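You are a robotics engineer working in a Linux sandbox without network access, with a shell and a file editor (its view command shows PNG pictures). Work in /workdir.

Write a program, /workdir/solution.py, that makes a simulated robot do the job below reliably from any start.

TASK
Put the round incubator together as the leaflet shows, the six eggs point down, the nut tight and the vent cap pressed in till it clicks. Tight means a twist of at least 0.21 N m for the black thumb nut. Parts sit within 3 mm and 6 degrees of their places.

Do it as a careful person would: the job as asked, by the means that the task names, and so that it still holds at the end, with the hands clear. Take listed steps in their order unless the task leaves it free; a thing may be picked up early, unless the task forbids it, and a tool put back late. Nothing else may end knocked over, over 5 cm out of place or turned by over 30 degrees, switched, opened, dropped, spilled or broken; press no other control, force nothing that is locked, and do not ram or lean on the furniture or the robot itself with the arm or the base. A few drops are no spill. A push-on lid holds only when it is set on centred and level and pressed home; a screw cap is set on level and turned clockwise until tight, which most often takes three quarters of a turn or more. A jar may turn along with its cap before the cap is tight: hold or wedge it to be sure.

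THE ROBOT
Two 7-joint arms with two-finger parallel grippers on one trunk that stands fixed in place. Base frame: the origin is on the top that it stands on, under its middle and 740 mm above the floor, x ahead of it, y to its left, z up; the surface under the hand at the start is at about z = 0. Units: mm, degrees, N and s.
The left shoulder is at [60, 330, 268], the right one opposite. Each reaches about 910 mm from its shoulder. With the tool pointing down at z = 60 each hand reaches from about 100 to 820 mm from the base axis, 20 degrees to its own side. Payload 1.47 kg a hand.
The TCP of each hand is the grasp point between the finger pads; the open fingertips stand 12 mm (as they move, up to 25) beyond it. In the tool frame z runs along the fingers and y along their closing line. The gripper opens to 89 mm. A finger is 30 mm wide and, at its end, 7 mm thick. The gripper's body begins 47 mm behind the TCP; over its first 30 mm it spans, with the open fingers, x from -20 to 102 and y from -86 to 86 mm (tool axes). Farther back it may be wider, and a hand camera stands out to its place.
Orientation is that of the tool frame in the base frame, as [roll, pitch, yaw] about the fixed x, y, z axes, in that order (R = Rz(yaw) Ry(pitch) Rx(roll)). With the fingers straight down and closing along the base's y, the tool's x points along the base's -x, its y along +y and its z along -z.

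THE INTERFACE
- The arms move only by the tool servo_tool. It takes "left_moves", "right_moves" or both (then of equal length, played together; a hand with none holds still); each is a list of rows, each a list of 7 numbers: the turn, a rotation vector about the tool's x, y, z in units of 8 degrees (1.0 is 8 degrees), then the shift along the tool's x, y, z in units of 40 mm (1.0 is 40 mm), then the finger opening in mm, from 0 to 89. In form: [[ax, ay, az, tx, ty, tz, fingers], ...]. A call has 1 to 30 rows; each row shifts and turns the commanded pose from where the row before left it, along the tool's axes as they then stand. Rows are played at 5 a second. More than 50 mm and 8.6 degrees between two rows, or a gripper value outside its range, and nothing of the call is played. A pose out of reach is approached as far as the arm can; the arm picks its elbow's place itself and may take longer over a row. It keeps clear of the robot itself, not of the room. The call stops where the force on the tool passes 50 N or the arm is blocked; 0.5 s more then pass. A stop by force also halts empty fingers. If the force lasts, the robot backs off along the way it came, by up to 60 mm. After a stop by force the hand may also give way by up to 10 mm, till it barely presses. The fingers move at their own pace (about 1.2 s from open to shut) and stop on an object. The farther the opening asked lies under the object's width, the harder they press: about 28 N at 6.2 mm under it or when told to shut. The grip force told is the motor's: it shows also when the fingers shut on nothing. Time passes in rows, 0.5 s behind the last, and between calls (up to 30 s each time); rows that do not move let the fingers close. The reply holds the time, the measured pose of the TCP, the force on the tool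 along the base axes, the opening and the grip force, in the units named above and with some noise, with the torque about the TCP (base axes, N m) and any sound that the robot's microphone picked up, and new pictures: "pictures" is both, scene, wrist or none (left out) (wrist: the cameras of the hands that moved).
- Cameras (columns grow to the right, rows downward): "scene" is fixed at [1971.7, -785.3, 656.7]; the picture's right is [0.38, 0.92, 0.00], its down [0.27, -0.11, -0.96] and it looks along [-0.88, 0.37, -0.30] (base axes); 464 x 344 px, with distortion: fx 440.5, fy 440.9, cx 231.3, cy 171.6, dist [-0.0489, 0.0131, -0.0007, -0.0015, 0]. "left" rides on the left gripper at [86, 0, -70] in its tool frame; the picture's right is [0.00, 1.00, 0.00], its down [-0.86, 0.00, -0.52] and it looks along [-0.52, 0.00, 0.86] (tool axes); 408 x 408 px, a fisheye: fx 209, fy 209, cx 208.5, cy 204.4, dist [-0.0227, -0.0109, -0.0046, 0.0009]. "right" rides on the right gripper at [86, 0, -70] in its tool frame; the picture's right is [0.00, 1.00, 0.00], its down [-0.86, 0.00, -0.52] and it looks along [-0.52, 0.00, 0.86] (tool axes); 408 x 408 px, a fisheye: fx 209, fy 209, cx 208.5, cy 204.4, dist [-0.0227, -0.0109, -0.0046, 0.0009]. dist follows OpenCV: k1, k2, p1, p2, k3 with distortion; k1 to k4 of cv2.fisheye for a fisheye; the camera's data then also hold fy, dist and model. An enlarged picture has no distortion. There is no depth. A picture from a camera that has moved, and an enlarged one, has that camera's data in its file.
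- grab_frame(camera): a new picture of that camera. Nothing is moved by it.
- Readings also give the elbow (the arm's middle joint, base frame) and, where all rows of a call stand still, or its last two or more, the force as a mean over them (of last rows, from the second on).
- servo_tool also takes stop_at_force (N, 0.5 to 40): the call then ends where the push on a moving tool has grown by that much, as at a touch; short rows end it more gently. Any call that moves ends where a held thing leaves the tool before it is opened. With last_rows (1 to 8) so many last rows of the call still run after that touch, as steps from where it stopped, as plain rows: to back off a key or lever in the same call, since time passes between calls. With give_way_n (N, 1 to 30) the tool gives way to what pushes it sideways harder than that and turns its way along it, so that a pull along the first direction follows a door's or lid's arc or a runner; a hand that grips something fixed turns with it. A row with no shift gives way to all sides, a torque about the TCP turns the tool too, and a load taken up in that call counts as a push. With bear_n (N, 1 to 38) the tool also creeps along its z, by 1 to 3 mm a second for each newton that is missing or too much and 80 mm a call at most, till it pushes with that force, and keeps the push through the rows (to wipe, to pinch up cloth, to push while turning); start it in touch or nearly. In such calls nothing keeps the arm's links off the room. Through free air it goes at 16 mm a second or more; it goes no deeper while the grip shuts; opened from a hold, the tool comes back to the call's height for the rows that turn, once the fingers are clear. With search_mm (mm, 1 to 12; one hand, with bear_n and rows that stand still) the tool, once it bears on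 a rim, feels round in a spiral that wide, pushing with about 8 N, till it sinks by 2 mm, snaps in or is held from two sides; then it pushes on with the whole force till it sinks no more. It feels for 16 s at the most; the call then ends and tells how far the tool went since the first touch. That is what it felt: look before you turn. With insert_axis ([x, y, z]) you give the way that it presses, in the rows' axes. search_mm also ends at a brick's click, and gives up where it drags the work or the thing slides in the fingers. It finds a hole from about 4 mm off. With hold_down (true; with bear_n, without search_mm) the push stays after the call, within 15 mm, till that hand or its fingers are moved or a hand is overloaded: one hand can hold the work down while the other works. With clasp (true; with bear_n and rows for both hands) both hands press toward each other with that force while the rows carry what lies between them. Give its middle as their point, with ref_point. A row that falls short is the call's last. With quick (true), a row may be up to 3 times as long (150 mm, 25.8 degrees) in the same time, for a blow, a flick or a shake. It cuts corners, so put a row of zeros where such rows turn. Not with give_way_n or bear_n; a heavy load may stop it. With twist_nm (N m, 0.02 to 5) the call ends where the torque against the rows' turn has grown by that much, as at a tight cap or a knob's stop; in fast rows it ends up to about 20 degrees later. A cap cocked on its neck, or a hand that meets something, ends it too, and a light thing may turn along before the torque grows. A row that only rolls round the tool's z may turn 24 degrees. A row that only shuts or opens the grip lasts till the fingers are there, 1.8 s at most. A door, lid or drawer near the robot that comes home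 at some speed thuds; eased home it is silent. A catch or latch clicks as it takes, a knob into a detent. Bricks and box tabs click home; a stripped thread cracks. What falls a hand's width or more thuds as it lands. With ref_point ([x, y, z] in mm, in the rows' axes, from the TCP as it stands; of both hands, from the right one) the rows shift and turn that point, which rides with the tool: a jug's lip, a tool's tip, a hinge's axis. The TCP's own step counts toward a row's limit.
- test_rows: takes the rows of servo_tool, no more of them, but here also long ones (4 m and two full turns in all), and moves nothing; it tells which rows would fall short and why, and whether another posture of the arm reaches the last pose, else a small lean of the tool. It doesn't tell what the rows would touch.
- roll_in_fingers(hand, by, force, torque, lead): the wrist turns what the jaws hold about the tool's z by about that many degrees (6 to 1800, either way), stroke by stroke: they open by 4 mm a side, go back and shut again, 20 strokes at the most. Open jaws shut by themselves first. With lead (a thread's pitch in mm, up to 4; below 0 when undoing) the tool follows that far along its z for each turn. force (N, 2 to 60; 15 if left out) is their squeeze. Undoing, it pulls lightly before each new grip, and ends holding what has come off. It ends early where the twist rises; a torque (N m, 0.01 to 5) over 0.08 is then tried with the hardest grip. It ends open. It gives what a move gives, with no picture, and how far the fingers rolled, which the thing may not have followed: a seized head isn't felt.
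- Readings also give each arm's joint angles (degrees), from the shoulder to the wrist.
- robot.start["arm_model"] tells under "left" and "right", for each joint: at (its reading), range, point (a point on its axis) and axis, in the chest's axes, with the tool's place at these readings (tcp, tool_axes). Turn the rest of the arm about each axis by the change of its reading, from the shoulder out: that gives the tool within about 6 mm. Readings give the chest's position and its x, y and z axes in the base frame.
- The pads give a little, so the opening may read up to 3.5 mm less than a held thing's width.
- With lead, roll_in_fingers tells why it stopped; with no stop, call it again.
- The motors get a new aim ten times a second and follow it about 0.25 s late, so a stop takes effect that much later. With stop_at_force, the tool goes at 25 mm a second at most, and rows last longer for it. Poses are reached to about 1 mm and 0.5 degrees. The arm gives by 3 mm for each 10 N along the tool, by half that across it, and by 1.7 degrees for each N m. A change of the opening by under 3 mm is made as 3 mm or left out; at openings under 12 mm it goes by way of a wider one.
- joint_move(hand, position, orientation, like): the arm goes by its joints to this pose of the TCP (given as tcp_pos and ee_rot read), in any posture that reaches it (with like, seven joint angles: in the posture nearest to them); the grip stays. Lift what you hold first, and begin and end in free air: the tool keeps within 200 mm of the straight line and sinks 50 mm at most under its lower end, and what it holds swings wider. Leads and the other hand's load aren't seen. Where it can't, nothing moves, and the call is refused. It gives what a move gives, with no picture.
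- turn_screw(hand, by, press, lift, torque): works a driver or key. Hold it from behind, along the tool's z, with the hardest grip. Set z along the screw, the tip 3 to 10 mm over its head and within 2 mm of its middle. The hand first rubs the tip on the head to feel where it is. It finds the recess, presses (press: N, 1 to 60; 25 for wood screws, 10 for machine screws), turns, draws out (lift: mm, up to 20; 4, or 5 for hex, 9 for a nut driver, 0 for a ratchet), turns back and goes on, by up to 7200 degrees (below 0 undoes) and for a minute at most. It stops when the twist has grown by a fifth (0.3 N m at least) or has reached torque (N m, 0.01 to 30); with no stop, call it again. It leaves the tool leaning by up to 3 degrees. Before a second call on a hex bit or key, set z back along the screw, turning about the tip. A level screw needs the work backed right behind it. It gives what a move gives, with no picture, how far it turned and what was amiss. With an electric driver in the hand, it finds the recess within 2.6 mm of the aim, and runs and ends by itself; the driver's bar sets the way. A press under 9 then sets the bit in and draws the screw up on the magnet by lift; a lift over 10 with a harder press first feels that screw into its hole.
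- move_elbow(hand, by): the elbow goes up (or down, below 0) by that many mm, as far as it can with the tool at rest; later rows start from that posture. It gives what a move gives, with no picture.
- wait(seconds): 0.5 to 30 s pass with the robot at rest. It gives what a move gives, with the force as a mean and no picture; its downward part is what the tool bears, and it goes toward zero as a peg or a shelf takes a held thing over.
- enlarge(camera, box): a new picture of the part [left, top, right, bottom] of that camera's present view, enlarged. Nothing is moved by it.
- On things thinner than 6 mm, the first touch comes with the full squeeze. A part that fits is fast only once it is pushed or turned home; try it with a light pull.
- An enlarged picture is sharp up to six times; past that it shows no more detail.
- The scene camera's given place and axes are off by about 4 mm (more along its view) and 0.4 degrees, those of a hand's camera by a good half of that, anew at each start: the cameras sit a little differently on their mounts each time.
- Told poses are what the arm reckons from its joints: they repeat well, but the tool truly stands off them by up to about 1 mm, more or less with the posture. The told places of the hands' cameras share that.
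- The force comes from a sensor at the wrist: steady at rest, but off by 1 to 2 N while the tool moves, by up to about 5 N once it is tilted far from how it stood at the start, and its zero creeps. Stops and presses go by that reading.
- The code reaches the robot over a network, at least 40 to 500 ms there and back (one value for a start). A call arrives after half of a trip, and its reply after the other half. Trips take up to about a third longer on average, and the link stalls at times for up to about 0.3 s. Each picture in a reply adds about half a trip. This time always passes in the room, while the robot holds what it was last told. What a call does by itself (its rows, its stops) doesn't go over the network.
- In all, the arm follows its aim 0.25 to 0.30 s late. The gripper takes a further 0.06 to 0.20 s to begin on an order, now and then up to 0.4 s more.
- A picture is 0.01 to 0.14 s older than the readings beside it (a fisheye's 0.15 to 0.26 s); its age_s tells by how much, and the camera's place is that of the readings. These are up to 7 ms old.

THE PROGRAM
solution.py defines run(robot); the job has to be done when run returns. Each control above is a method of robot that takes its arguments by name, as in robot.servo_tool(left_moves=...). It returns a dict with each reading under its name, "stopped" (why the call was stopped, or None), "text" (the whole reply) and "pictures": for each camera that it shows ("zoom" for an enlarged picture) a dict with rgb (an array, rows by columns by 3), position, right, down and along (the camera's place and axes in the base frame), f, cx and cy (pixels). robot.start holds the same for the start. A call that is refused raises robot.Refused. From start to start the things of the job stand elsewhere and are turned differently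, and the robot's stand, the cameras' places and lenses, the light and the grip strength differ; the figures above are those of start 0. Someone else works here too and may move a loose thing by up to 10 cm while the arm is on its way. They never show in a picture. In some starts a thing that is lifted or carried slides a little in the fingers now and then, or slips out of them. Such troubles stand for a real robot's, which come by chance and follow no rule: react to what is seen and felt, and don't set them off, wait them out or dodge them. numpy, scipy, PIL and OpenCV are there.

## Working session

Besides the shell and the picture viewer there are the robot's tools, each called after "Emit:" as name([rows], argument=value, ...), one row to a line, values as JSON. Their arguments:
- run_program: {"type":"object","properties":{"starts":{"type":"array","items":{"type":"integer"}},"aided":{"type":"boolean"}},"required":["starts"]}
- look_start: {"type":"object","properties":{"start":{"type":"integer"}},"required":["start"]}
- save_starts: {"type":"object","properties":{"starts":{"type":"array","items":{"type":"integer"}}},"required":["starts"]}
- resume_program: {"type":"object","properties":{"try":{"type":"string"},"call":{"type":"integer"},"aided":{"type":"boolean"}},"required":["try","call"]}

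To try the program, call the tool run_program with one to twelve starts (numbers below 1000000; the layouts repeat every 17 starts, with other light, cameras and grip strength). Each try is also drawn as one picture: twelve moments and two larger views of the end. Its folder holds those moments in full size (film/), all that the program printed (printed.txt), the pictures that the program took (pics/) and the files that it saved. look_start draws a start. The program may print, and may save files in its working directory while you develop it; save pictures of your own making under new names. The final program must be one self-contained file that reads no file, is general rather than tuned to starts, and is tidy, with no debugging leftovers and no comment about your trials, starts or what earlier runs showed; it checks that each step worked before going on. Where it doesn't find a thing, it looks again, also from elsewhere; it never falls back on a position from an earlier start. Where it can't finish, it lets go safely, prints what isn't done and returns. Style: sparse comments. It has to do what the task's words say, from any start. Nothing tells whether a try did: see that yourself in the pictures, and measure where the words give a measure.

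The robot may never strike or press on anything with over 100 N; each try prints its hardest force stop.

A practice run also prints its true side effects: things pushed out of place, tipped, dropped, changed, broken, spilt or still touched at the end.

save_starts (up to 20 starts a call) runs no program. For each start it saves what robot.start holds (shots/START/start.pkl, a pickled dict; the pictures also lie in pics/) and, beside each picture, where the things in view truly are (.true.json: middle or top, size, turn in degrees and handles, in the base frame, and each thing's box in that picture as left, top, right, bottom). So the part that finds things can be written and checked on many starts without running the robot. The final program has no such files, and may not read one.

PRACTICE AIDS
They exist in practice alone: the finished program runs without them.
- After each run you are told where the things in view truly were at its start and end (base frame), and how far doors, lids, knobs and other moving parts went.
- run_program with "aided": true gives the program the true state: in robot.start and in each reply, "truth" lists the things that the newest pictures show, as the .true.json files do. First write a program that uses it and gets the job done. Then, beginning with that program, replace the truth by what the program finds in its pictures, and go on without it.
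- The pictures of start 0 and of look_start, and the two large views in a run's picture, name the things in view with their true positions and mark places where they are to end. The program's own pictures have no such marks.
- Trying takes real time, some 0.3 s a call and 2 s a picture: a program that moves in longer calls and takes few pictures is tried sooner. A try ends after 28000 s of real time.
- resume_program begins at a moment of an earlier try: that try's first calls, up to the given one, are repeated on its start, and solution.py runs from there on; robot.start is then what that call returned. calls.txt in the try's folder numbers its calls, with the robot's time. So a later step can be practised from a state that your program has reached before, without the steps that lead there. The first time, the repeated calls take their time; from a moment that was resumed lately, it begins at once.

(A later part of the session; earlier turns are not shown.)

```bash
cd /workdir; cat src/50_finding.py src/60_rig.py
```

```text
# ---------------------------------------------------------------- finding things

class Table:
    """Where the table top reaches, and where it has been seen bare."""
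    STEP = 5

    def __init__(self, pictures):
        self.grid = plane((-300, -1000), (1400, 1000), self.STEP, 0)
        views = sum(p.sample(p.share("table") * p.clear, p.project(self.grid)) > 0.6 for p in pictures)
        bare = cv2.morphologyEx(np.uint8(views >= 2), cv2.MORPH_OPEN, np.ones((7, 7)))
        _, patches, sizes, _ = cv2.connectedComponentsWithStats(bare)
        if len(sizes) < 2:
            raise Trouble("the table is not in sight")
        top = np.zeros_like(bare)
        cv2.fillConvexPoly(top, cv2.convexHull(cv2.findNonZero(np.uint8(patches == 1 + np.argmax(sizes[1:, 4])))), 1)
        self.bare = views >= 1
        inward, outward = (cv2.distanceTransform(area, cv2.DIST_L2, 5) for area in (top, 1 - top))
        self.inside = self.STEP * (inward - outward)

    def depth(self, points):
        """How far inside the edge the points lie."""
        cells = np.round((points[..., :2] - self.grid[0, 0, :2]) / self.STEP).astype(int)
        cells = np.clip(cells, 0, np.array(self.inside.shape) - 1)
        return self.inside[cells[..., 0], cells[..., 1]]


def stand_points(spacing):
    """Points on the stand's board and foot, and rows of a point and its tangent along their edges."""
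    across = np.linspace(-STAND_HALF_WIDTH, STAND_HALF_WIDTH, round(420 / spacing) + 1)
    faces, edges = [], []
    for end in STAND[1:]:
        side = np.linspace(STAND[0], end, round(norm(end - STAND[0]) / spacing) + 1)
        along = np.r_[0, end - STAND[0]] / norm(end - STAND[0])
        faces += [(x, *yz) for x in across for yz in side]
        edges += [(x, *yz, *along) for x in across[[0, -1]] for yz in side[1:-1]]
        edges += [(x, *yz, 1, 0, 0) for x in across[1:-1] for yz in side[[0, -1]]]
    return np.array(faces), np.array(edges)


def fit_stand(stand, pictures):
    """Fits the stand with its lowest corner on the table; gives a score for the edges that are met."""
    shares = []
    for reaches, colour in ((7, 6), "ground"), ((8, 6, 5), None), ((5, 4), None):
        stand.pose = upward(stand.pose, -apply(stand.pose, stand_points(50)[0])[:, 2].min())
        shares.append(fit(stand, pictures, freedoms(5, 5, 0, 2, 2, 2), reaches, colour))
    return shares[0] / 2 + shares[2]


def find_stand(pictures, table, last=None):
    """The leaflet's stand: it is pale, has long straight edges, and no ground shows through it."""
    step, rim, brush = 3 * table.STEP, 20, np.ones((5, 5))
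    cells = np.array([table.grid[::3, ::3] + (0, 0, z) for z in range(0, 330, step)])
    through = pale = border = 0
    for picture in pictures:
        ground, sheet = (cv2.morphologyEx(np.uint8(picture.share(colour) * picture.clear > 0.5), cv2.MORPH_OPEN, brush)
                         for colour in ("ground", "pale"))
        off_edge = cv2.distanceTransform(1 - (cv2.dilate(ground, brush) & cv2.dilate(sheet, brush)), cv2.DIST_L2, 3)
        pixels, scale = picture.project(cells), picture.scale(cells)
        through = through + (picture.sample(cv2.distanceTransform(ground, cv2.DIST_L2, 3), pixels) > 12 * scale)
        pale = pale + picture.sample(sheet, pixels)
        border = border + (picture.sample(99 - off_edge, pixels) > 99 - 8 * scale)
    solid = np.float32(np.minimum(pale, 3) / 6 - np.minimum(through, 2))
    border = np.float32(np.minimum(border, 5) / 5 * (through == 0))
    places = cells[0, rim:-rim, rim:-rim]
    beyond = table.depth(places) < -40

    def gathered(volume, points):
        steps = np.clip(np.round(points / step).astype(int), (-rim, -rim, 0), (rim, rim, len(volume) - 1))
        return sum(volume[z, rim + x:, rim + y:][:len(places), :places.shape[1]] for x, y, z in steps) / len(steps)

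    faces, edges = stand_points(50)
    guesses = []
    for roll, heading in product((0, 10, -10, 60, 75, 90, 120, -99), range(0, 360, 6)):
        turned = turn(z=heading) @ turn(x=roll)
        turned[2, 3] = -apply(turned, faces)[:, 2].min()
        score = gathered(solid, apply(turned, faces)) + gathered(border, apply(turned, edges[:, :3])) - 9 * beyond
        place = places[np.unravel_index(np.argmax(score), score.shape)]
        guesses.append((score.max() - abs(roll) / 1000, Thing("stand", shift(*place) @ turned)))

    def refined(guess):
        score, stand = guess
        fit(stand, pictures, freedoms(15, 15, 3, 3, 2, 4), (20, 14, 10, 7), "ground")
        return fit_stand(stand, pictures) + 0.3 * score

    guesses = sorted(guesses, key=lambda guess: -guess[0])[:10]
    score, stand = max(guesses + [(guesses[0][0], copy(last))] * bool(last), key=refined)
    return stand if score > 0.45 else None


def find_holder(pictures, table, others):
    """The egg holder: a pale plate with six wells."""
    pale = sum(p.sample(p.share("pale") * p.clear, p.project(table.grid + (0, 0, 10))) for p in pictures)
    covered = np.float32(np.minimum(pale, 3) / 3 * (table.inside > 0) - table.bare)
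    for other in others:
        covered[norm(table.grid - other.pose[:3, 3]) < other.kind.radius] = 0
    best = (0.3, None)
    for heading in range(0, 180, 5):
        local = apply(turn(z=-heading), plane((-120, -120), (121, 121), table.STEP, 0))
        plate = np.float32((np.abs(local[..., :2]) < (98, 64)).all(-1))
        score = cv2.filter2D(covered, -1, plate / plate.sum())
        if score.max() > best[0]:
            place = table.grid[np.unravel_index(np.argmax(score), score.shape)]
            best = score.max(), Thing("holder", shift(*place) @ turn(z=heading))
    if best[1]:
        search(best[1], pictures, 12, 3, (-6, -3, 0, 3, 6))
        fit(best[1], pictures, freedoms(4, 4, yaw=3), (3, 2))
    return best[1]


def spots(name, pictures, table, others, centre=(490, 0, 0), reach=800, count=4):
    """The likeliest places where a kind of thing stands beside the others, as (score, position), best first."""
    kind = KINDS[name]
    step = 2.0 if reach < 200 and kind.radius < 50 else 4.0
    height = {"carousel": 14, "dome": 90}.get(name, kind.middle[2])
    span = reach + kind.radius + 16
    grid = plane(np.subtract(centre, span), np.add(centre, span), step, centre[2] + height)
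    core = band(17 * (name == "dome") / step, np.interp(kind.radius, (15, 21, 24), (0.55, 0.8, 1)) * kind.radius / step)
    halo = band((kind.radius + 6) / step, (kind.radius + 16) / step)
    hits, bare = [], []
    for picture in pictures:
        pixels = picture.project(grid)
        clear = picture.sample(picture.clear, pixels)
        colour, wood = (picture.sample(picture.share(colour), pixels) * clear for colour in (kind.colour, "wood"))
        beside = clear - wood if name == "nut" else colour
        hits.append(cv2.filter2D(colour, -1, core) / np.maximum(cv2.filter2D(clear, -1, core), 0.7)
                    - cv2.filter2D(beside, -1, halo) / np.maximum(cv2.filter2D(clear, -1, halo), 0.3) / 2)
        bare.append(cv2.filter2D(wood, -1, core))
    best = min(3, (len(pictures) + 1) // 2)
    score = np.sort(hits, 0)[-best:].mean(0) - np.sort(bare, 0)[-best:].mean(0) ** 2
    score[(table.depth(grid) < 0) | (norm((grid - centre)[..., :2]) > reach)] = -9
    for other in others:
        if other.name != "holder" or name != "egg":
            for x, y, _, radius, *_ in solids_of(other):
                score[np.hypot(grid[..., 0] - x, grid[..., 1] - y) < radius + kind.radius - 12] = -9
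    found = []
    for _ in range(count):
        cell = np.unravel_index(np.argmax(score), score.shape)
        found.append((float(score[cell]), np.r_[grid[cell][:2], centre[2]]))
        score[norm(grid - grid[cell]) < 1.6 * kind.radius] = -9
    return found


def best_views(thing, pictures, count=5):
    def worth(picture):
        pixels = picture.project(thing.middle + thing.kind.radius * SPHERE)
        return picture.sample(picture.clear, pixels).mean() ** 2 * picture.scale(thing.middle)
    return sorted(pictures, key=worth)[-count:]


def match(thing, pictures, reach=9, turned=False):
    """Fits a thing that is about where it is thought to be, at its known height; gives the share of its edges that are met."""
    pictures, kind, level = best_views(thing, pictures), thing.kind, thing.pose[2, 3]
    if turned and kind.turns:
        search(thing, pictures, 40, 4, colour=kind.colour)
        search(thing, pictures, reach, 3, np.arange(-180 / kind.turns, 180 / kind.turns, 3))
    yaw = 3 * bool(kind.turns)
    search(thing, pictures, reach, 3, colour=kind.colour)
    fit(thing, pictures, freedoms(4, 4, yaw=yaw), (5, 3), kind.colour)
    search(thing, pictures, 6.5, np.clip(2 / pictures[-1].scale(thing.middle), 0.8, 3))
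    met = fit(thing, pictures, freedoms(4, 4, 0.6, yaw=yaw))
    thing.pose = upward(thing.pose, level - thing.pose[2, 3])
    if turned and thing.name == "base":
        def panel(base):
            points = apply(base, [(110, y, 40) for y in (-20, 0, 20)])
            return sum(p.sample(p.share("teal"), p.project(points)).sum() for p in pictures)
        thing.pose = max((thing.pose @ turn(z=angle) for angle in (0, 120, 240)), key=panel)
    return met


def best_of(thing, starts, judge):
    """Gives a thing the best pose that is reached from one of the starts, without spinning it about its axis."""
    trials = [Thing(thing.name, start) for start in starts]
    met, best = max(((judge(trial), trial.pose) for trial in trials), key=lambda pair: pair[0])
    thing.pose = best if thing.kind.turns else best @ turn(z=bearing((inverse(best) @ thing.pose)[:, 0]))
    return met


def match_on_table(thing, pictures):
    """Finds out whether a thing stands, lies or is upside down, and where exactly."""
    kind, place, pictures = thing.kind, thing.middle[:2], best_views(thing, pictures)

    def judge(trial):
        if trial.stance == "lying":
            search(trial, pictures, 12, 3, colour=kind.colour)
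            for reaches, colour in ((6, 5, 4), kind.colour), ((6, 4, 3), "wood"), ((2.5, 2, 1.5, 1, 0.7, 0.7), None):
                along = turn(z=bearing(trial.pose[:, 2]))
                met = fit(trial, pictures, freedoms(3, 3, 0.6, 0, 1.5, 20, along, trial.middle - trial.pose[:3, 3]), reaches, colour)
            trial.pose = kind.resting(trial.pose, *trial.middle[:2])
            met -= min(abs(tilt_of(trial.pose) - kind.lies[0]) / 250, 0.06)
        else:
            met = match(trial, pictures)
        return met - 0.07 * (trial.stance != "upright") - 0.04 * (len(marks_of(trial, pictures[-1])) <= 64)

    starts, close = [kind.resting(levelled(thing.pose), *place)], not pictures[-1].wide
    if kind.lies and not (close and match(Thing(thing.name, starts[0]), pictures) > 0.8):
        starts += [kind.resting(turn(z=angle) @ turn(y=tilt), *place) for angle in range(0, 360, 45) for tilt in kind.lies]
        starts += [kind.resting(turn(x=180), *place)] * close + [thing.pose] * (thing.stance == "lying")
    return best_of(thing, starts, judge)


def match_in_well(thing, pictures):
    """Finds out where an egg stands in the holder, and how it leans."""
    pictures = best_views(thing, pictures)

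    def judge(trial):
        match(trial, pictures)
        return fit(trial, pictures, freedoms(2, 2, 0.5, 7, 7, pivot=trial.kind.middle), (3, 2.5, 2, 1.5, 1, 0.7, 0.7))

    return best_of(thing, [shift(*thing.middle[:2], 4)], judge)


def match_propped(thing, pictures):
    """Finds out where exactly a thing is that rests on others."""
    def judge(trial):
        return fit(trial, pictures, tumbling(trial, 1.5, 3), (4, 3, 2, 1.5, 1, 0.7))

    shifted = copy(thing)
    search(shifted, pictures, 6, 1.5)
    return best_of(thing, [thing.pose, shifted.pose], judge)


def match_any_way(thing, pictures):
    """Finds out from several sides how a thing lies whose middle is about known."""
    kind, pictures = thing.kind, best_views(thing, pictures)
    tilts = (45, 90, 135, 170) if kind.lies else (12, 26, 40)

    def judge(trial):
        if kind.turns:
            search(trial, pictures, 12, 4, np.arange(0, 360 / kind.turns, 5), trial.pose)
        fit(trial, pictures, tumbling(trial, 4, 10), (7, 5, 3), kind.colour)
        return fit(trial, pictures, tumbling(trial, 3, 8), (3, 2.5, 2, 1.5, 1, 0.7)) - tilt_of(trial.pose) / 3000

    return best_of(thing, [shift(*thing.middle) @ turn(z=heading) @ turn(y=tilt) @ shift(*-kind.middle)
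                           for tilt, heading in [(0, 0), *product(tilts, range(0, 360, 45))]], judge)


# ---------------------------------------------------------------- the controls

class Rig:
    """The robot's controls in terms of poses and pictures."""

    def __init__(self, robot):
        self.robot, self.readings = robot, robot.start
        self.arms = {hand: Arm(robot.start["arm_model"][hand], robot.start) for hand in HANDS}
        self.eyes = {camera: Eye() for camera in (*HANDS, "scene")}
        self.lenses = {hand: Lens(robot.start["pictures"][hand], self.eyes[hand], self.tool(hand)) for hand in HANDS}
        self.opening = dict.fromkeys(HANDS, 89.0)
        self.crashes = 0            # how often something was heard to break

    def call(self, control, **arguments):
        try:
            reply = getattr(self.robot, control)(**arguments)
        except self.robot.Refused as refusal:
            raise Trouble(f"{control} was refused: {refusal}") from refusal
        self.readings = {**self.readings, **reply}
        self.crashes += "crash" in str(reply.get("heard"))
        return reply

    def read(self, hand, name):
        return np.array(self.readings[f"{hand}_{name}"], float)

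    def tool(self, hand):
        rotation = Rotation.from_euler("xyz", self.read(hand, "ee_rot"), degrees=True)
        return pose(rotation.as_matrix(), self.read(hand, "tcp_pos"))

    def joints(self, hand):
        return self.read(hand, "joint angles")

    def width(self, hand):
        return float(self.read(hand, "gripper_width"))

    def gripping(self, hand):
        return self.read(hand, "grip_force") > 4 and self.width(hand) > 15

    def rows(self, hand, path):
        steps = [inverse(a) @ b for a, b in zip([self.tool(hand), *path], path)]
        return [[*(rotation_vector(step) / 8).tolist(), *(step[:3, 3] / 40).tolist(), float(self.opening[hand])]
                for step in steps]

    def move(self, hand, *waypoints, stride=45.0, twirl=8.0, **options):
        """Goes straight from waypoint to waypoint; gives the last reply."""
        rows = self.rows(hand, spaced([self.tool(hand), *waypoints], stride, twirl))
        rows.append([0.0] * 6 + rows[-1][6:])
        for first in range(0, len(rows), 30):
            reply = self.call("servo_tool", **{f"{hand}_moves": rows[first:first + 30]}, **options)
            if reply["stopped"] or "out of reach" in reply["text"]:
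                break
        return reply

    def go(self, hand, *waypoints, within=3.0, **options):
        """Moves through free air, and makes sure that the tool has arrived."""
        end = waypoints[-1]
        for _ in range(3):
            stopped = self.move(hand, *waypoints, **options)["stopped"]
            miss = norm(self.tool(hand)[:3, 3] - end[:3, 3]) + norm(rotation_vector(inverse(end) @ self.tool(hand)))
            if stopped or miss > 25:
                raise Trouble(f"the {hand} hand did not get through: {stopped or 'out of reach'}")
            if miss < within:
                return
            waypoints = [end]
        if miss > within + 3:
            raise Trouble(f"the {hand} hand falls short")

    def creep(self, hand, step, twist=0.0):
        """Shifts the commanded pose a little along the base axes and turns it about the tool's z; gives the reply."""
        row = [0.0, 0.0, twist / 24, *(self.tool(hand)[:3, :3].T @ step / 120).tolist(), float(self.opening[hand])]
        return self.call("servo_tool", **{f"{hand}_moves": [row] * 3})

    def can_follow(self, hand, path):
        path = path[::-1][::len(path) // 30 + 1][::-1]
        return f"{hand} hand would fall short" not in self.call("test_rows", **{f"{hand}_moves": self.rows(hand, path)})

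    def swing(self, hand, target, like):
        """Goes by the joints, high over the table."""
        orientation = Rotation.from_matrix(target[:3, :3]).as_euler("xyz", degrees=True)
        reply = self.call("joint_move", hand=hand, position=target[:3, 3].tolist(), orientation=orientation.tolist(),
                          like=like.tolist())
        if reply["stopped"]:
            raise Trouble(f"the {hand} arm was stopped: {reply['stopped']}")

    def grip(self, hand, opening):
        self.opening[hand] = opening
        self.call("servo_tool", **{f"{hand}_moves": [[0.0] * 6 + [float(opening)]]})
        return self.width(hand)

    def frame(self, hand):
        """A hand camera's whole view, without the robot."""
        picture = Picture(self.call("grab_frame", camera=hand)["pictures"][hand], self.eyes[hand], self.tool(hand))
        picture.hide_solids(MAST)
        for side, arm in self.arms.items():
            picture.hide_gripper(self.tool(side), self.width(side))
            picture.hide_balls(arm.link_balls(self.joints(side))[7 * (side == hand):])
            picture.hide_solids(arm.column)
        picture.learn_cast()
        return picture

    def zoom(self, hand, centre, radius):
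        """An enlarged view of a ball of space, without the fingers."""
        lens = self.lenses[hand]
        centre = apply(lens.tool @ inverse(self.tool(hand)), centre)
        size = np.array(lens.data["rgb"].shape[1::-1])
        half = np.clip(lens.data["f"] * np.arctan(radius * lens.scale(centre) / lens.data["f"]), 34, 125)
        middle = np.clip(lens.project(centre), half, size - half)
        box = np.r_[middle - half, middle + half].round().astype(int).tolist()
        data = self.call("enlarge", camera=hand, box=box)["pictures"]["zoom"]
        picture = Picture(data, self.eyes[hand], self.tool(hand))
        picture.hide_gripper(self.tool(hand), self.width(hand))
        return picture
```

```bash
cd /workdir; cat src/70_planning.py
```

```text
# ---------------------------------------------------------------- planning

HIGH = 400          # at this height the hands are clear of everything on the table
BACK_OFF = 75       # from here a hand looks at what it is about to grip
PUSH = 70           # how far a thing is pushed if the fingers cannot get around it
CELL = 15           # the spacing of the places through which ways are sought


@dataclass
class Plan:
    """How one hand takes a thing to a goal."""
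    thing: Thing
    hand: str
    grasp: np.ndarray       # the tool in the thing's frame
    entry: tuple            # the pose that the hand comes down from, and the arm's posture there
    path: list
    goal: np.ndarray        # the thing's pose at the end
    final: bool


def grips(thing):
    """Tool poses that grip a thing across its axis."""
    kind, frame, leans = thing.kind, thing.pose, (0, 12, 24, 36, 45, 53, 60, -12, -24, -36, -42)
    if thing.stance == "upside down":
        frame = frame @ shift(*2 * kind.middle) @ turn(x=180)
    stances, headings = [pose(frame[:3, :3])], range(30, 360, 60) if kind.turns else range(0, 360, 15)
    if thing.stance == "lying":
        stances = [turn(*spin * frame[:3, 2]) for spin in (0, -15, 15, -30, 30)]
        headings, leans = bearing(frame[:, 2]) + np.array([0, 180]), range(-42, 61, 6)
    tools = []
    for axes, heading, lean in product(stances, headings, leans):
        sine, cosine = np.sin(np.radians(lean)), np.cos(np.radians(lean))
        pad = np.array([-8 * sine, 0, fingertip(kind.width) - 6 - 4 * abs(sine)])
        height = np.interp(abs(lean), (0, 55), kind.tips) + (6 + 4 * abs(sine)) * cosine + (15 - 8 * abs(sine)) * abs(sine)
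        if thing.stance == "lying" and thing.name != "egg":
            height = kind.outline[-1][1] - 4.5
        tools.append(shift(*apply(frame, (0, 0, height))) @ axes @ pointing_down(heading, lean) @ shift(*-pad))
    return np.array(tools)


def lean_of(tools):
    return np.degrees(np.arccos(np.clip(-tools[..., 2, 2], -1, 1)))


def strain(arm, tools):
    """How awkward tool poses are for an arm."""
    wrists = apply(tools, [(0, 0, -247)])[:, 0] - arm.shoulder
    stretch = norm(wrists)
    roll = np.abs(wrapped(bearing(wrists.T) - bearing(-tools[:, :3, 1].T) + 90))
    awkward = (np.maximum(stretch - 640, 0) / 3 + np.maximum(275 - stretch, 0) / 3 + stretch / 100 + roll / 40
               + np.maximum(roll - 130, 0) / 3)
    return np.where((stretch > 728) | (stretch < 248) | (roll > 162), np.inf, awkward)


def crowding(obstacles, opening, tools, way_out):
    """How tight it is around open fingers at the tool poses and on their way out."""
    balls = gripper_balls(opening)
    tight = np.where(obstacles.tool_room(balls, tools) < 0.5, np.inf, 0.0)
    if np.isfinite(tight).any():
        free = np.isfinite(tight)
        room = np.min([obstacles.tool_room(balls, way_out(tools[free], d)) for d in (9, 25, 50, BACK_OFF)], 0)
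        tight[free] = np.where(room < 1.5, np.inf, 90 / np.clip(room, 1, 9) - 10)
    return tight


def passable(arm, obstacles, joints, path):
    """The arm's posture at the end of a path along which its links stay clear, or None."""
    postures = arm.follow(joints, path)
    return postures[-1] if postures and obstacles.arm_room(arm, postures) > 6 else None


def way_up(arm, obstacles, joints, start, opening):
    """A straight way from start to a pose high over the table: that pose and the posture there, or None."""
    inward = np.r_[arm.shoulder[:2] - start[:2, 3], 0] / norm(arm.shoulder[:2] - start[:2, 3])
    aside, balls = np.cross(inward, (0, 0, 1)), gripper_balls(opening)
    least = min(8, obstacles.tool_room(balls, start) - 1)
    for pull, swerve in sorted(product((0, 70, 140, 220, -80), (0, -90, 90, -180, 180)), key=norm):
        top = shift(*(pull * inward + swerve * aside + (0, 0, HIGH - start[2, 3]))) @ start
        path = spaced([start, top], 30)
        if strain(arm, top[None])[0] < 35 and obstacles.tool_room(balls, path).min() > least:
            posture = passable(arm, obstacles, joints, path)
            if posture is not None:
                return top, posture
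    return None


def poses_between(arm, start, end):
    """The tool at table height at start, at end and at places around them, turned more like the nearer one."""
    ends = np.array([start[:3, 3], end[:3, 3]]) * (1, 1, 0)
    places = plane(ends.min(0) - 225, ends.max(0) + 225, CELL, 0).reshape(-1, 3)
    places = places[norm(places[:, None] - ends).sum(1) < norm(ends[1] - ends[0]) + 400]
    distances = norm(places[:, None] - ends) + 0.01
    places, shares = np.vstack([ends, places]), np.r_[0, 1, distances[:, 0] / distances.sum(1)]
    rolls = [wrapped(heading_of(tool) - bearing(tool[:3, 3] - arm.shoulder)) for tool in (start, end)]
    leans = Slerp((0, 1), Rotation.from_matrix([(turn(z=-heading_of(tool)) @ tool)[:3, :3] for tool in (start, end)]))
    headings = bearing((places - arm.shoulder).T) + np.interp(shares, (0, 1), rolls)
    tools = np.tile(np.eye(4), (len(places), 1, 1))
    tools[:, :3, :3] = (Rotation.from_rotvec(np.outer(headings, (0, 0, 1)), degrees=True) * leans(shares)).as_matrix()
    tools[:, :3, 3] = places
    return tools


def clear_heights(obstacles, balls, tools, margin):
    """How far each tool pose has to be lifted to be clear of the table, and how much more for the things on it."""
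    spheres = placed(balls, tools)
    least = margin + 0.1 - (spheres[..., 2] - spheres[..., 3]).min(1)
    more = 256.0 * (obstacles.tool_room(balls, upward(tools, least)) < margin)
    blocked = np.flatnonzero(more)
    for step in (128, 64, 32, 16, 8, 4, 2) if len(blocked) else ():
        more[blocked] -= step * (obstacles.tool_room(balls, upward(tools, least + more - step)[blocked]) > margin)
    return least - 0.35 * margin, more


def cheapest_route(places, tolls):
    """The indices of neighbouring places that lead from the first to the second, or None."""
    a, b = KDTree(places[:, :2]).query_pairs(1.5 * CELL, output_type="ndarray").T
    steps = places[a] - places[b]
    costs = (norm(steps[:, :2]) + 0.1) * (tolls[a] + tolls[b]) + np.abs(steps[:, 2])
    _, onward = dijkstra(coo_matrix((costs, (a, b)), (len(places),) * 2), False, 1, return_predecessors=True)
    route = [0]
    while route[-1] >= 0 and route[-1] != 1:
        route.append(onward[route[-1]])
    return route if route[-1] == 1 else None


def way_across(arm, obstacles, joints, start, end, hand_balls, load_balls, hover):
    """A path that carries something to a pose over end, around things rather than over them; or None."""
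    balls, tools = np.vstack([hand_balls, load_balls]), poses_between(arm, start, end)
    least, more = clear_heights(obstacles, balls, tools, 13)
    heights = least + more
    heights[1] = max(heights[1], end[2, 3] + hover)
    awkward = np.where(more < 256, 1 + strain(arm, upward(tools, heights)) / 30, np.inf)
    for caution in (0.07, 0.003):
        route = cheapest_route(upward(tools, heights)[:, :3, 3], awkward + caution * more)
        if not route:
            break
        path = list(upward(tools[route], maximum_filter1d(heights[route], 3)))
        if (obstacles.tool_room(balls, spaced(path, 15)).min() > 4
                and obstacles.tool_room(hand_balls, spaced([start, path[0]], 15) + spaced([end, path[-1]], 15)).min() > 1
                and passable(arm, obstacles, joints, spaced([start, *path[:-1:2], path[-1], end], 45, 15)) is not None):
            return path
    return None


def skimming(obstacles, balls, waypoints):
    """A path over the waypoints that is no higher than it has to be between the first and the last."""
    tools = np.array([waypoints[0], *spaced([upward(tool, waypoints[0][2, 3] - tool[2, 3]) for tool in waypoints], 10)])
    heights = np.maximum(np.add(*clear_heights(obstacles, balls, tools, 7)), 0)
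    heights[-1] = max(heights[-1], waypoints[-1][2, 3] - waypoints[0][2, 3])
    along = np.r_[0, np.cumsum(norm(np.diff(tools[:, :2, 3], axis=0)))]
    return upward(tools, (heights - 1.3 * np.abs(along - along[:, None])).max(1))


def way_over_rim(arm, obstacles, joints, base, egg, start, end):
    """The path into the base on which an egg is least likely to fall far, or None.

    It is best taken in between two cups: from the top of a cup it would tumble out over the rim.
    """
    held = inverse(start) @ egg.pose
    balls = np.vstack([gripper_balls(egg.kind.width), carried_balls(egg, inverse(held), 0)])
    over = pose(end[:3, :3], -end[:3, :3] @ apply(held, egg.kind.middle))
    gates = [[shift(*place) @ over for place in apply(base, polar((135, 85), angle))] for angle in range(0, 360, 60)]
    ways = []
    for gate in [*gates, []]:
        path = skimming(obstacles, balls, [start, *gate, end])
        x, y, z = apply(inverse(base) @ path @ held, [egg.kind.middle])[:, 0].T
        fall = z - egg.kind.middle[2] - np.where(np.hypot(x, y) < (97 if gate else 83), 40, 0)
        ways.append((ramp(fall, 40, 55).sum() + len(path) / 15, list(path)))
    for _, path in sorted(ways, key=lambda way: way[0]):
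        if passable(arm, obstacles, joints, path[::2]) is not None:
            return path
    return None


def way_in(arm, obstacles, tool, opening):
    """How the arm gets down to a grip: its posture there and its entry; or None."""
    for swivel in (0, -25, 25, -50, 50):
        joints = arm.posture(tool, swivel)
        hover = backward(tool, BACK_OFF)
        posture = None if joints is None else passable(arm, obstacles, joints, [tool, *spaced([tool, hover], 40)])
        entry = None if posture is None else way_up(arm, obstacles, posture, hover, opening)
        if entry:
            return joints, entry
    return None


def handy_goals(arm, obstacles, thing, tool, goals, extras):
    """The few best goals for a thing that is held with the tool at this pose."""
    ends = goals @ inverse(thing.pose) @ tool
    costs = extras + strain(arm, ends) + np.abs(wrapped(bearing(ends[:, :3, 1].T) - bearing(tool[:, 1]))) / 60
    costs[(lean_of(ends) > 70) | (np.abs(ends[:, 2, 1] - tool[2, 1]) > 0.2 + abs(tool[2, 1]))] = np.inf
    order = [i for i in np.argsort(costs)[:160] if np.isfinite(costs[i])]
    costs = costs[order] + crowding(obstacles, thing.kind.release, ends[order], upward) if order else []
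    return [goals[order[i]] for i in np.argsort(costs)[:4] if np.isfinite(costs[i])]


def way_to(arm, obstacles, thing, tool, joints, goals):
    """The path to the first of the goals to which a held thing can be carried, and that goal; or None."""
    grasp = inverse(thing.pose) @ tool
    for goal in goals:
        there = arm.solve(goal @ grasp, joints, steps=40)
        if there is None or obstacles.arm_room(arm, [there]) < 6:
            continue
        path = way_across(arm, obstacles, joints, tool, goal @ grasp, gripper_balls(thing.kind.width),
                          carried_balls(thing, grasp, thing.kind.sag), thing.kind.lead + 20)
        if path:
            return path, goal
    return None


def plan_move(bench, thing, goals, extras, most_lean, final):
    """The handiest way to take a thing to one of the goals, each of which has an extra cost; or None."""
    tools, choices = grips(thing), []
    upright = lean_of(inverse(thing.pose) @ tools)
    for hand, arm in bench.rig.arms.items():
        costs = strain(arm, tools) + lean_of(tools) / 3 + (tools[:, 2, 0] < -0.1) * lean_of(tools) / 6
        costs += min(strain(arm, goals @ pointing_down(0)[None] @ shift(z=-30)))
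        costs += max(0, 340 - norm(thing.middle[:2] - arm.shoulder[:2] * (1, -1))) / 6 + max(
            0, 160 - thing.middle[0]) / 6 * (thing.middle[1] * arm.shoulder[1] < 0)
        costs[upright > most_lean] = np.inf
        for bad_hand, bad in thing.refused:
            likeness = norm((tools - bad)[:, :3, :3].reshape(-1, 9))
            costs += np.where(likeness < 0.1, np.inf, np.interp(likeness, (0.2, 1), (40, 6))) if bad_hand == hand else 0
        usable = np.flatnonzero(np.isfinite(costs))
        if len(usable):
            costs[usable] += crowding(bench.obstacles(hand), thing.opening, tools[usable], backward)
            costs[usable] += final * upright[usable] / 3
        choices += [(costs[i], hand, i) for i in usable if np.isfinite(costs[i])]

    for _, hand, index in sorted(choices)[:70]:
        arm, obstacles, tool = bench.rig.arms[hand], bench.obstacles(hand, thing), tools[index]
        handy = handy_goals(arm, obstacles, thing, tool, goals, extras)
        approach = handy and way_in(arm, obstacles, tool, thing.opening)
        way = approach and way_to(arm, obstacles, thing, tool, approach[0], handy)
        if way:
            return Plan(thing, hand, inverse(thing.pose) @ tool, approach[1], *way, final)
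    return None


def plan_push(bench, thing):
    """The handiest way for shut fingers to push a thing along the table to where there is more room; or None."""
    radius, balls, choices = thing.kind.radius, gripper_balls(0), []
    stances = np.array([shift(z=7) @ pointing_down(heading, lean) @ shift(z=-fingertip(0) - abs(lean) / 4)
                        for heading, lean in product(range(0, 360, 90), (0, 20, -20))])
    for (hand, arm), angle in product(bench.rig.arms.items(), range(0, 360, 15)):
        track = thing.middle + polar((15, 40, PUSH), angle)
        room = bench.obstacles(hand, thing).room(np.c_[track, np.full(3, radius)], table=False)
        if room.min() > -1 and bench.table.depth(track[-1]) > 120:
            starts = shift(*thing.middle[:2]) @ turn(z=angle) @ shift(-radius - 24) @ stances
            costs = (strain(arm, starts) + lean_of(starts) / 3 + crowding(bench.obstacles(hand), 0, starts, backward)
                     - min(room[-1], 50))
            choices += [(cost, hand, start, angle) for cost, start in zip(costs, starts) if np.isfinite(cost)]
    for _, hand, start, angle in sorted(choices, key=lambda choice: choice[0])[:40]:
        arm, obstacles = bench.rig.arms[hand], bench.obstacles(hand, thing)
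        path = spaced([start, shift(*polar(PUSH + 12, angle)) @ start], 15)
        approach = obstacles.tool_room(balls, path).min() > 1 and way_in(arm, obstacles, start, 0)
        if approach and passable(arm, obstacles, approach[0], path) is not None:
            return Plan(thing, hand, inverse(thing.pose) @ start, approach[1], path, shift(*polar(PUSH, angle)) @ thing.pose, False)
    return None


def stand_grips(stand):
    """Tool poses that grip the top edge of the leaflet's board."""
    edge = stand.pose @ shift(0, *STAND[1]) @ turn(x=bearing(STAND[1] - STAND[0]) - 90)
    return np.array([edge @ shift(x) @ pointing_down(heading, lean)
                     for x, heading, lean in product(range(-120, 121, 15), (0, 180), range(0, 46, 9))])


def plan_stand_move(bench, goals):
    """The handiest way to lift the leaflet's stand to one of the first goals, held near its middle; or None."""
    stand, tools, choices = bench.stand, stand_grips(bench.stand), []
    grasps = inverse(stand.pose) @ tools
    for (hand, arm), (rank, goal) in product(bench.rig.arms.items(), enumerate(goals[:25])):
        costs = (np.maximum(strain(arm, upward(tools, 15)), strain(arm, upward(goal @ grasps, 15))) / 4
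                 + np.abs(grasps[:, 0, 3]) / 5 + rank / 3)
        choices += [(costs[i], hand, i, rank) for i in np.flatnonzero(np.isfinite(costs))]
    for _, hand, index, rank in sorted(choices)[:300]:
        arm, obstacles, tool, end = bench.rig.arms[hand], bench.obstacles(hand), tools[index], goals[rank] @ grasps[index]
        path = upward(np.array([tool, goals[rank] @ inverse(levelled(stand.pose)) @ tool, end]), 18)
        approach = obstacles.tool_room(gripper_balls(STAND_OPENING), tool) > 2 and way_in(arm, obstacles, tool, STAND_OPENING)
        if approach and arm.follow(approach[0], spaced([tool, *path, end], 20)):
            return Plan(stand, hand, grasps[index], approach[1], list(path), goals[rank], False)
    return None
```

```bash
cd /workdir; cat src/80_bench.py
```

```text
# ---------------------------------------------------------------- what is known of the table

def outlook(arm, inward, radius, lean):
    """A pose high over the table, at a bearing towards the other arm and a distance from the shoulder."""
    heading = -inward * np.sign(arm.shoulder[1])
    return shift(*(polar(radius, heading, HIGH) + arm.shoulder * (1, 1, 0))) @ pointing_down(heading, lean)


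PARKED = (-10, 310, 0)
BERTH = 55          # how far the robot keeps its arms from each other
DOUBTFUL = 3.5      # a part that seems to lean more than this in one view is looked at from other sides
ASKEW = 4.5         # a part that still leans more than this may be out of tolerance
AIMS = ("mount", "stand up", "tip over", "set down")


class Bench:
    """The things on the table, and the plans for moving them."""

    def __init__(self, rig):
        self.rig = rig
        self.things, self.stand, self.table = [], None, None
        self.counts = dict(COUNTS)  # of the things that are whole
        self.mistakes = []          # things as they were thought to lie where they were then not found

    def named(self, name):
        return [thing for thing in self.things if thing.name == name]

    def mounted(self, *names):
        return [thing for name in names for thing in self.named(name) if thing.seat is not None]

    @property
    def base(self):
        return self.named("base")[0]

    def obstacles(self, hand, without=None):
        """What a hand has to avoid while the other one is parked."""
        other = self.rig.arms[HANDS[hand == "left"]]
        parked = outlook(other, *PARKED)
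        body = np.vstack([other.link_balls(other.posture(parked)), placed(gripper_balls(89), parked)[-5:]])
        fixed = np.vstack([MAST, other.column + (0, 0, 0, 25, 0, 0, 0), balls_as_solids(body + (0, 0, 0, BERTH))])
        things = [thing for thing in self.things if thing is not without]
        return Obstacles(things, self.stand and self.stand.pose, fixed, self.rig.arms[hand].column)

    def blockers(self, thing, without=None):
        """The opaque solids around a thing."""
        solids = np.vstack([MAST[:8]] + [solids_of(other)[-1 if other.name == "dome" else 0:]
                                         for other in self.things if other not in (thing, without)])
        return solids[norm(solids[:, :2] - thing.pose[:2, 3]) < solids[:, 3] + thing.kind.radius + 80]

    def free_seats(self, thing):
        others = [shift(*other.middle) for other in self.named(thing.name) if other is not thing]
        return [seat for seat in SEATS[thing.name] if all(gap(self.base.pose @ seat, other) > 35 for other in others)]

    def free_places(self, thing):
        """Places on the bare table from where a hand can take the thing to the base, each with a cost."""
        radius = thing.kind.extent
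        places = self.table.grid[::4, ::4][self.table.inside[::4, ::4] > max(radius + 35, 90)]
        handy = np.zeros(len(places), bool)
        for arm in self.rig.arms.values():
            if norm((self.base.pose[:3, 3] - arm.shoulder)[:2]) < 600:
                handy |= np.abs(norm((places - arm.shoulder)[:, :2]) - 450) < 190
        places = places[handy & (places[:, 0] > 180)]
        obstacles = self.obstacles("left", thing)
        room = obstacles.room(np.c_[places + (0, 0, 20), np.full(len(places), radius)], table=False)
        costs = (norm(places - thing.pose[:3, 3]) + norm(places - self.base.pose[:3, 3]) / 2) / 25 + 700 / np.clip(room, 1, 70)
        costs -= (thing.stance != "upright") * np.minimum(room, 130) / 8
        chosen = []
        for i in np.argsort(costs):
            if room[i] > 14 and len(chosen) < 14 and all(norm(places[i] - place) > 50 for _, place in chosen):
                chosen.append((costs[i], places[i]))
        return chosen

    def goals(self, thing, aim):
        """The poses in which a thing is mounted, stood up, tipped over or set down turned by a quarter, and their costs."""
        if aim == "mount":
            angles = range(0, 360, 360 // (thing.kind.turns or 24))
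            goals = [(self.base.pose @ seat @ turn(z=angle), gap(self.base.pose @ seat, thing.pose) / 60)
                     for seat in self.free_seats(thing) for angle in angles]
        else:
            ways = {"stand up": [np.eye(4)],
                    "tip over": [turn(y=90) @ turn(z=spin) for spin in range(0, 360, 15)] * (thing.stance == "upside down"),
                    "set down": [thing.pose] * (thing.stance != "upright")}[aim]
            lift = (aim == "tip over") * max(0, 21 - thing.kind.radius)     # the fingers reach below a small part
            stances = [(shift(z=lift) @ turn(z=angle) @ thing.kind.resting(way),
                        (aim == "set down") * abs(wrapped(angle - 90)) / 20) for way in ways for angle in range(0, 360, 15)]
            goals = [(shift(*place) @ stance, cost + extra) for cost, place in self.free_places(thing)
                     for stance, extra in stances]
        return [np.array(column) for column in zip(*goals)]

    def plan(self, things):
        """A plan that mounts one of the things, or else sets it down so that it is easier to take; or None."""
        stages = ("mount", 25), ("stand up", 61), ("mount", 61), ("tip over", 145), ("set down", 180)
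        for (aim, lean), thing in product(stages, sorted(things, key=lambda thing: gap(thing.pose, self.base.pose))):
            goals = self.goals(thing, aim)
            plan = goals and plan_move(self, thing, *goals, lean, aim == "mount")
            if plan:
                return plan
        return None

    def plan_onward(self, hand, thing, aims):
        """A plan for what the hand already holds."""
        arm, obstacles, tool = self.rig.arms[hand], self.obstacles(hand, thing), self.rig.tool(hand)
        for aim in aims:
            goals = self.goals(thing, aim)
            handy = goals and handy_goals(arm, obstacles, thing, tool, *goals)
            way = handy and way_to(arm, obstacles, thing, tool, self.rig.joints(hand), handy)
            if way:
                return Plan(thing, hand, inverse(thing.pose) @ tool, (), *way, aim == "mount")
        raise Trouble(f"no way onward with the {thing.name} was found")

    def stand_places(self, home=None):
        """Clear places for the leaflet's stand, the best first: close to home, or else well aside."""
        start, aside = self.stand.pose, home is None
        faces = stand_points(30)[0]
        foot = apply(start, faces[faces[:, 2] < 3])
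        hollows = foot[foot[:, 2] > 22] * (1, 1, 0)       # a part may be hidden here
        solids = np.vstack([solids_of(thing) for thing in self.things] + [MAST[:1]]
                           + [arm.column for arm in self.rig.arms.values()])

        def room(stand):
            return stand_distances(stand, solids[:, :3] * (1, 1, 0)) - solids[:, 3]

        home, places = levelled(start if aside else home), []
        for goal in around(home, 240, 20, range(-45, 46, 15)) if aside else around(home, 30, 10):
            depth, free = self.table.depth(apply(goal, faces)).min(), room(goal).min()
            if free > 12 and (not aside or depth > -35 and gap(goal, home) > 70) and all(
                    (room(between(start, goal, share)) > np.minimum(room(start) - 25, 0)).all() for share in (0.25, 0.5, 0.75)):
                comfort = 3 * min(free, 90) + 2 * min(depth, 0) + np.minimum(stand_distances(goal, hollows), 90).sum() / 4
                places.append((gap(goal, home) + norm(rotation_vector(inverse(home) @ goal)) - aside * comfort, goal))
        return [goal for _, goal in sorted(places, key=lambda place: place[0])]

    def on_base(self, thing):
        return norm(thing.middle[:2] - self.base.pose[:2, 3]) < 92 + thing.kind.extent

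    def in_well(self, thing):
        wells = [apply(holder.pose, (*well, 30)) for holder in self.named("holder") for well in WELLS]
        return thing.name == "egg" and thing.stance == "upright" and any(norm(well - thing.middle) < 16 for well in wells)

    def examine(self, thing, pictures):
        """Finds out how a loose thing rests, and where exactly; gives the share of its edges that are met."""
        if self.in_well(thing):
            return match_in_well(thing, pictures)
        return (match_propped if thing.propped else match_on_table)(thing, pictures)

    def book(self, thing):
        """Notes a thing as mounted if it sits in one of its seats."""
        for seat in self.free_seats(thing):
            if norm(apply(self.base.pose @ seat, thing.kind.middle) - thing.middle) < 4 and tilt_of(thing.pose) < ASKEW:
                thing.seat, thing.pose = seat, self.base.pose @ seat

    def follow(self, reference):
        """Moves the base and all that is mounted on it along with one of these parts."""
        base = reference.pose @ inverse(reference.seat)
        for thing in self.mounted(*KINDS):
            thing.pose = upward(base, -base[2, 3]) @ thing.seat

    def sightings(self, name, views, others, count, rotation=np.eye(3), least=0.95, **region):
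        """The likeliest things of a kind that the views show beside the others."""
        found = []
        for score, place in spots(name, views, self.table, others, count=count + 7, **region):
            if score > 0.35:
                thing = Thing(name, pose(rotation, place))
                score += match(thing, views, turned=True)
                score -= 0.15 * sum(old.name == name and gap(old.pose, thing.pose) < 12 for old in self.mistakes)
                found.append((score, thing))
        return [thing for score, thing in sorted(found, key=lambda pair: -pair[0])[:count] if score > least]

    def take_stock(self, pictures):
        """Finds the stand and all that is not mounted yet in views of the whole table."""
        self.table = Table(pictures)
        self.stand = find_stand(pictures, self.table, self.stand)
        views = [picture.without(self.stand) for picture in pictures]
        self.things = [thing for thing in self.things if thing.seat is not None]
        for name, count in self.counts.items():
            if missing := count - len(self.named(name)):
                self.things += self.sightings(name, views, self.things, missing)
            if name == "dome":
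                self.things += filter(None, [find_holder(views, self.table, self.things)])

    def refine(self, pictures):
        """Measures everything in the same views again, now that the cameras are known better."""
        if self.stand:
            fit_stand(self.stand, pictures)
        views = [picture.without(self.stand) for picture in pictures]
        for thing in self.things:
            if thing.name == "egg":
                self.examine(thing, views)
            elif thing.name not in ("base", "holder"):
                match(thing, views)

    def find_base(self, pictures):
        """Looks for the base around its last place, by its uppermost large part; gives whether it was found."""
        top = self.mounted("base", "carousel", "dome")[-1]
        views = [picture.without(self.stand) for picture in pictures]
        for seen in self.sightings(top.name, views, [], 1, top.pose[:3, :3], centre=top.pose[:3, 3], reach=190):
            top.pose = seen.pose
            self.follow(top)
            return True
        return False

    def glimpse(self, thing, picture):
        """Moves a thing to the likeliest place near its last one that a single view shows; gives whether there is one."""
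        views, others = [picture.without(self.stand)], [other for other in self.things if other is not thing]
        for seen in self.sightings(thing.name, views, others, 1, least=0.6, centre=thing.middle * (1, 1, 0), reach=190):
            self.examine(seen, views)
            thing.pose = seen.pose
            return True
        return False

    def find_near(self, thing, pictures, centre, reach):
        """Looks in views from several sides for a thing that may lie any way, also on others; gives whether it is there."""
        wide = [picture for picture in pictures if picture.wide]
        others = [other for other in self.things
                  if other is not thing and (other.name == thing.name or not self.on_base(other))]
        score, place = max((spots(thing.name, wide, self.table, others, (*centre[:2], level), reach, 1)[0]
                            for level in range(0, 140, 6)), key=lambda spot: spot[0])
        seen = Thing(thing.name, shift(*place))
        for picture in pictures:
            picture.blockers = self.blockers(seen, thing)
        starts = [seen.pose] + [start for seat in self.free_seats(thing) if gap(start := self.base.pose @ seat, seen.pose) < 12]
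        met = best_of(seen, starts, lambda trial: match_any_way(trial, pictures))
        resting = Thing(thing.name, shift(*place[:2]) @ turn(z=bearing(seen.pose[:, 0])))
        if place[2] < 20 and not self.on_base(resting) and (plain := self.examine(resting, pictures)) > met - 0.1:
            met, seen = plain, resting
        if score < 0.35 or met < 0.45:
            return False
        thing.pose = seen.pose
        self.book(thing)
        return True
```

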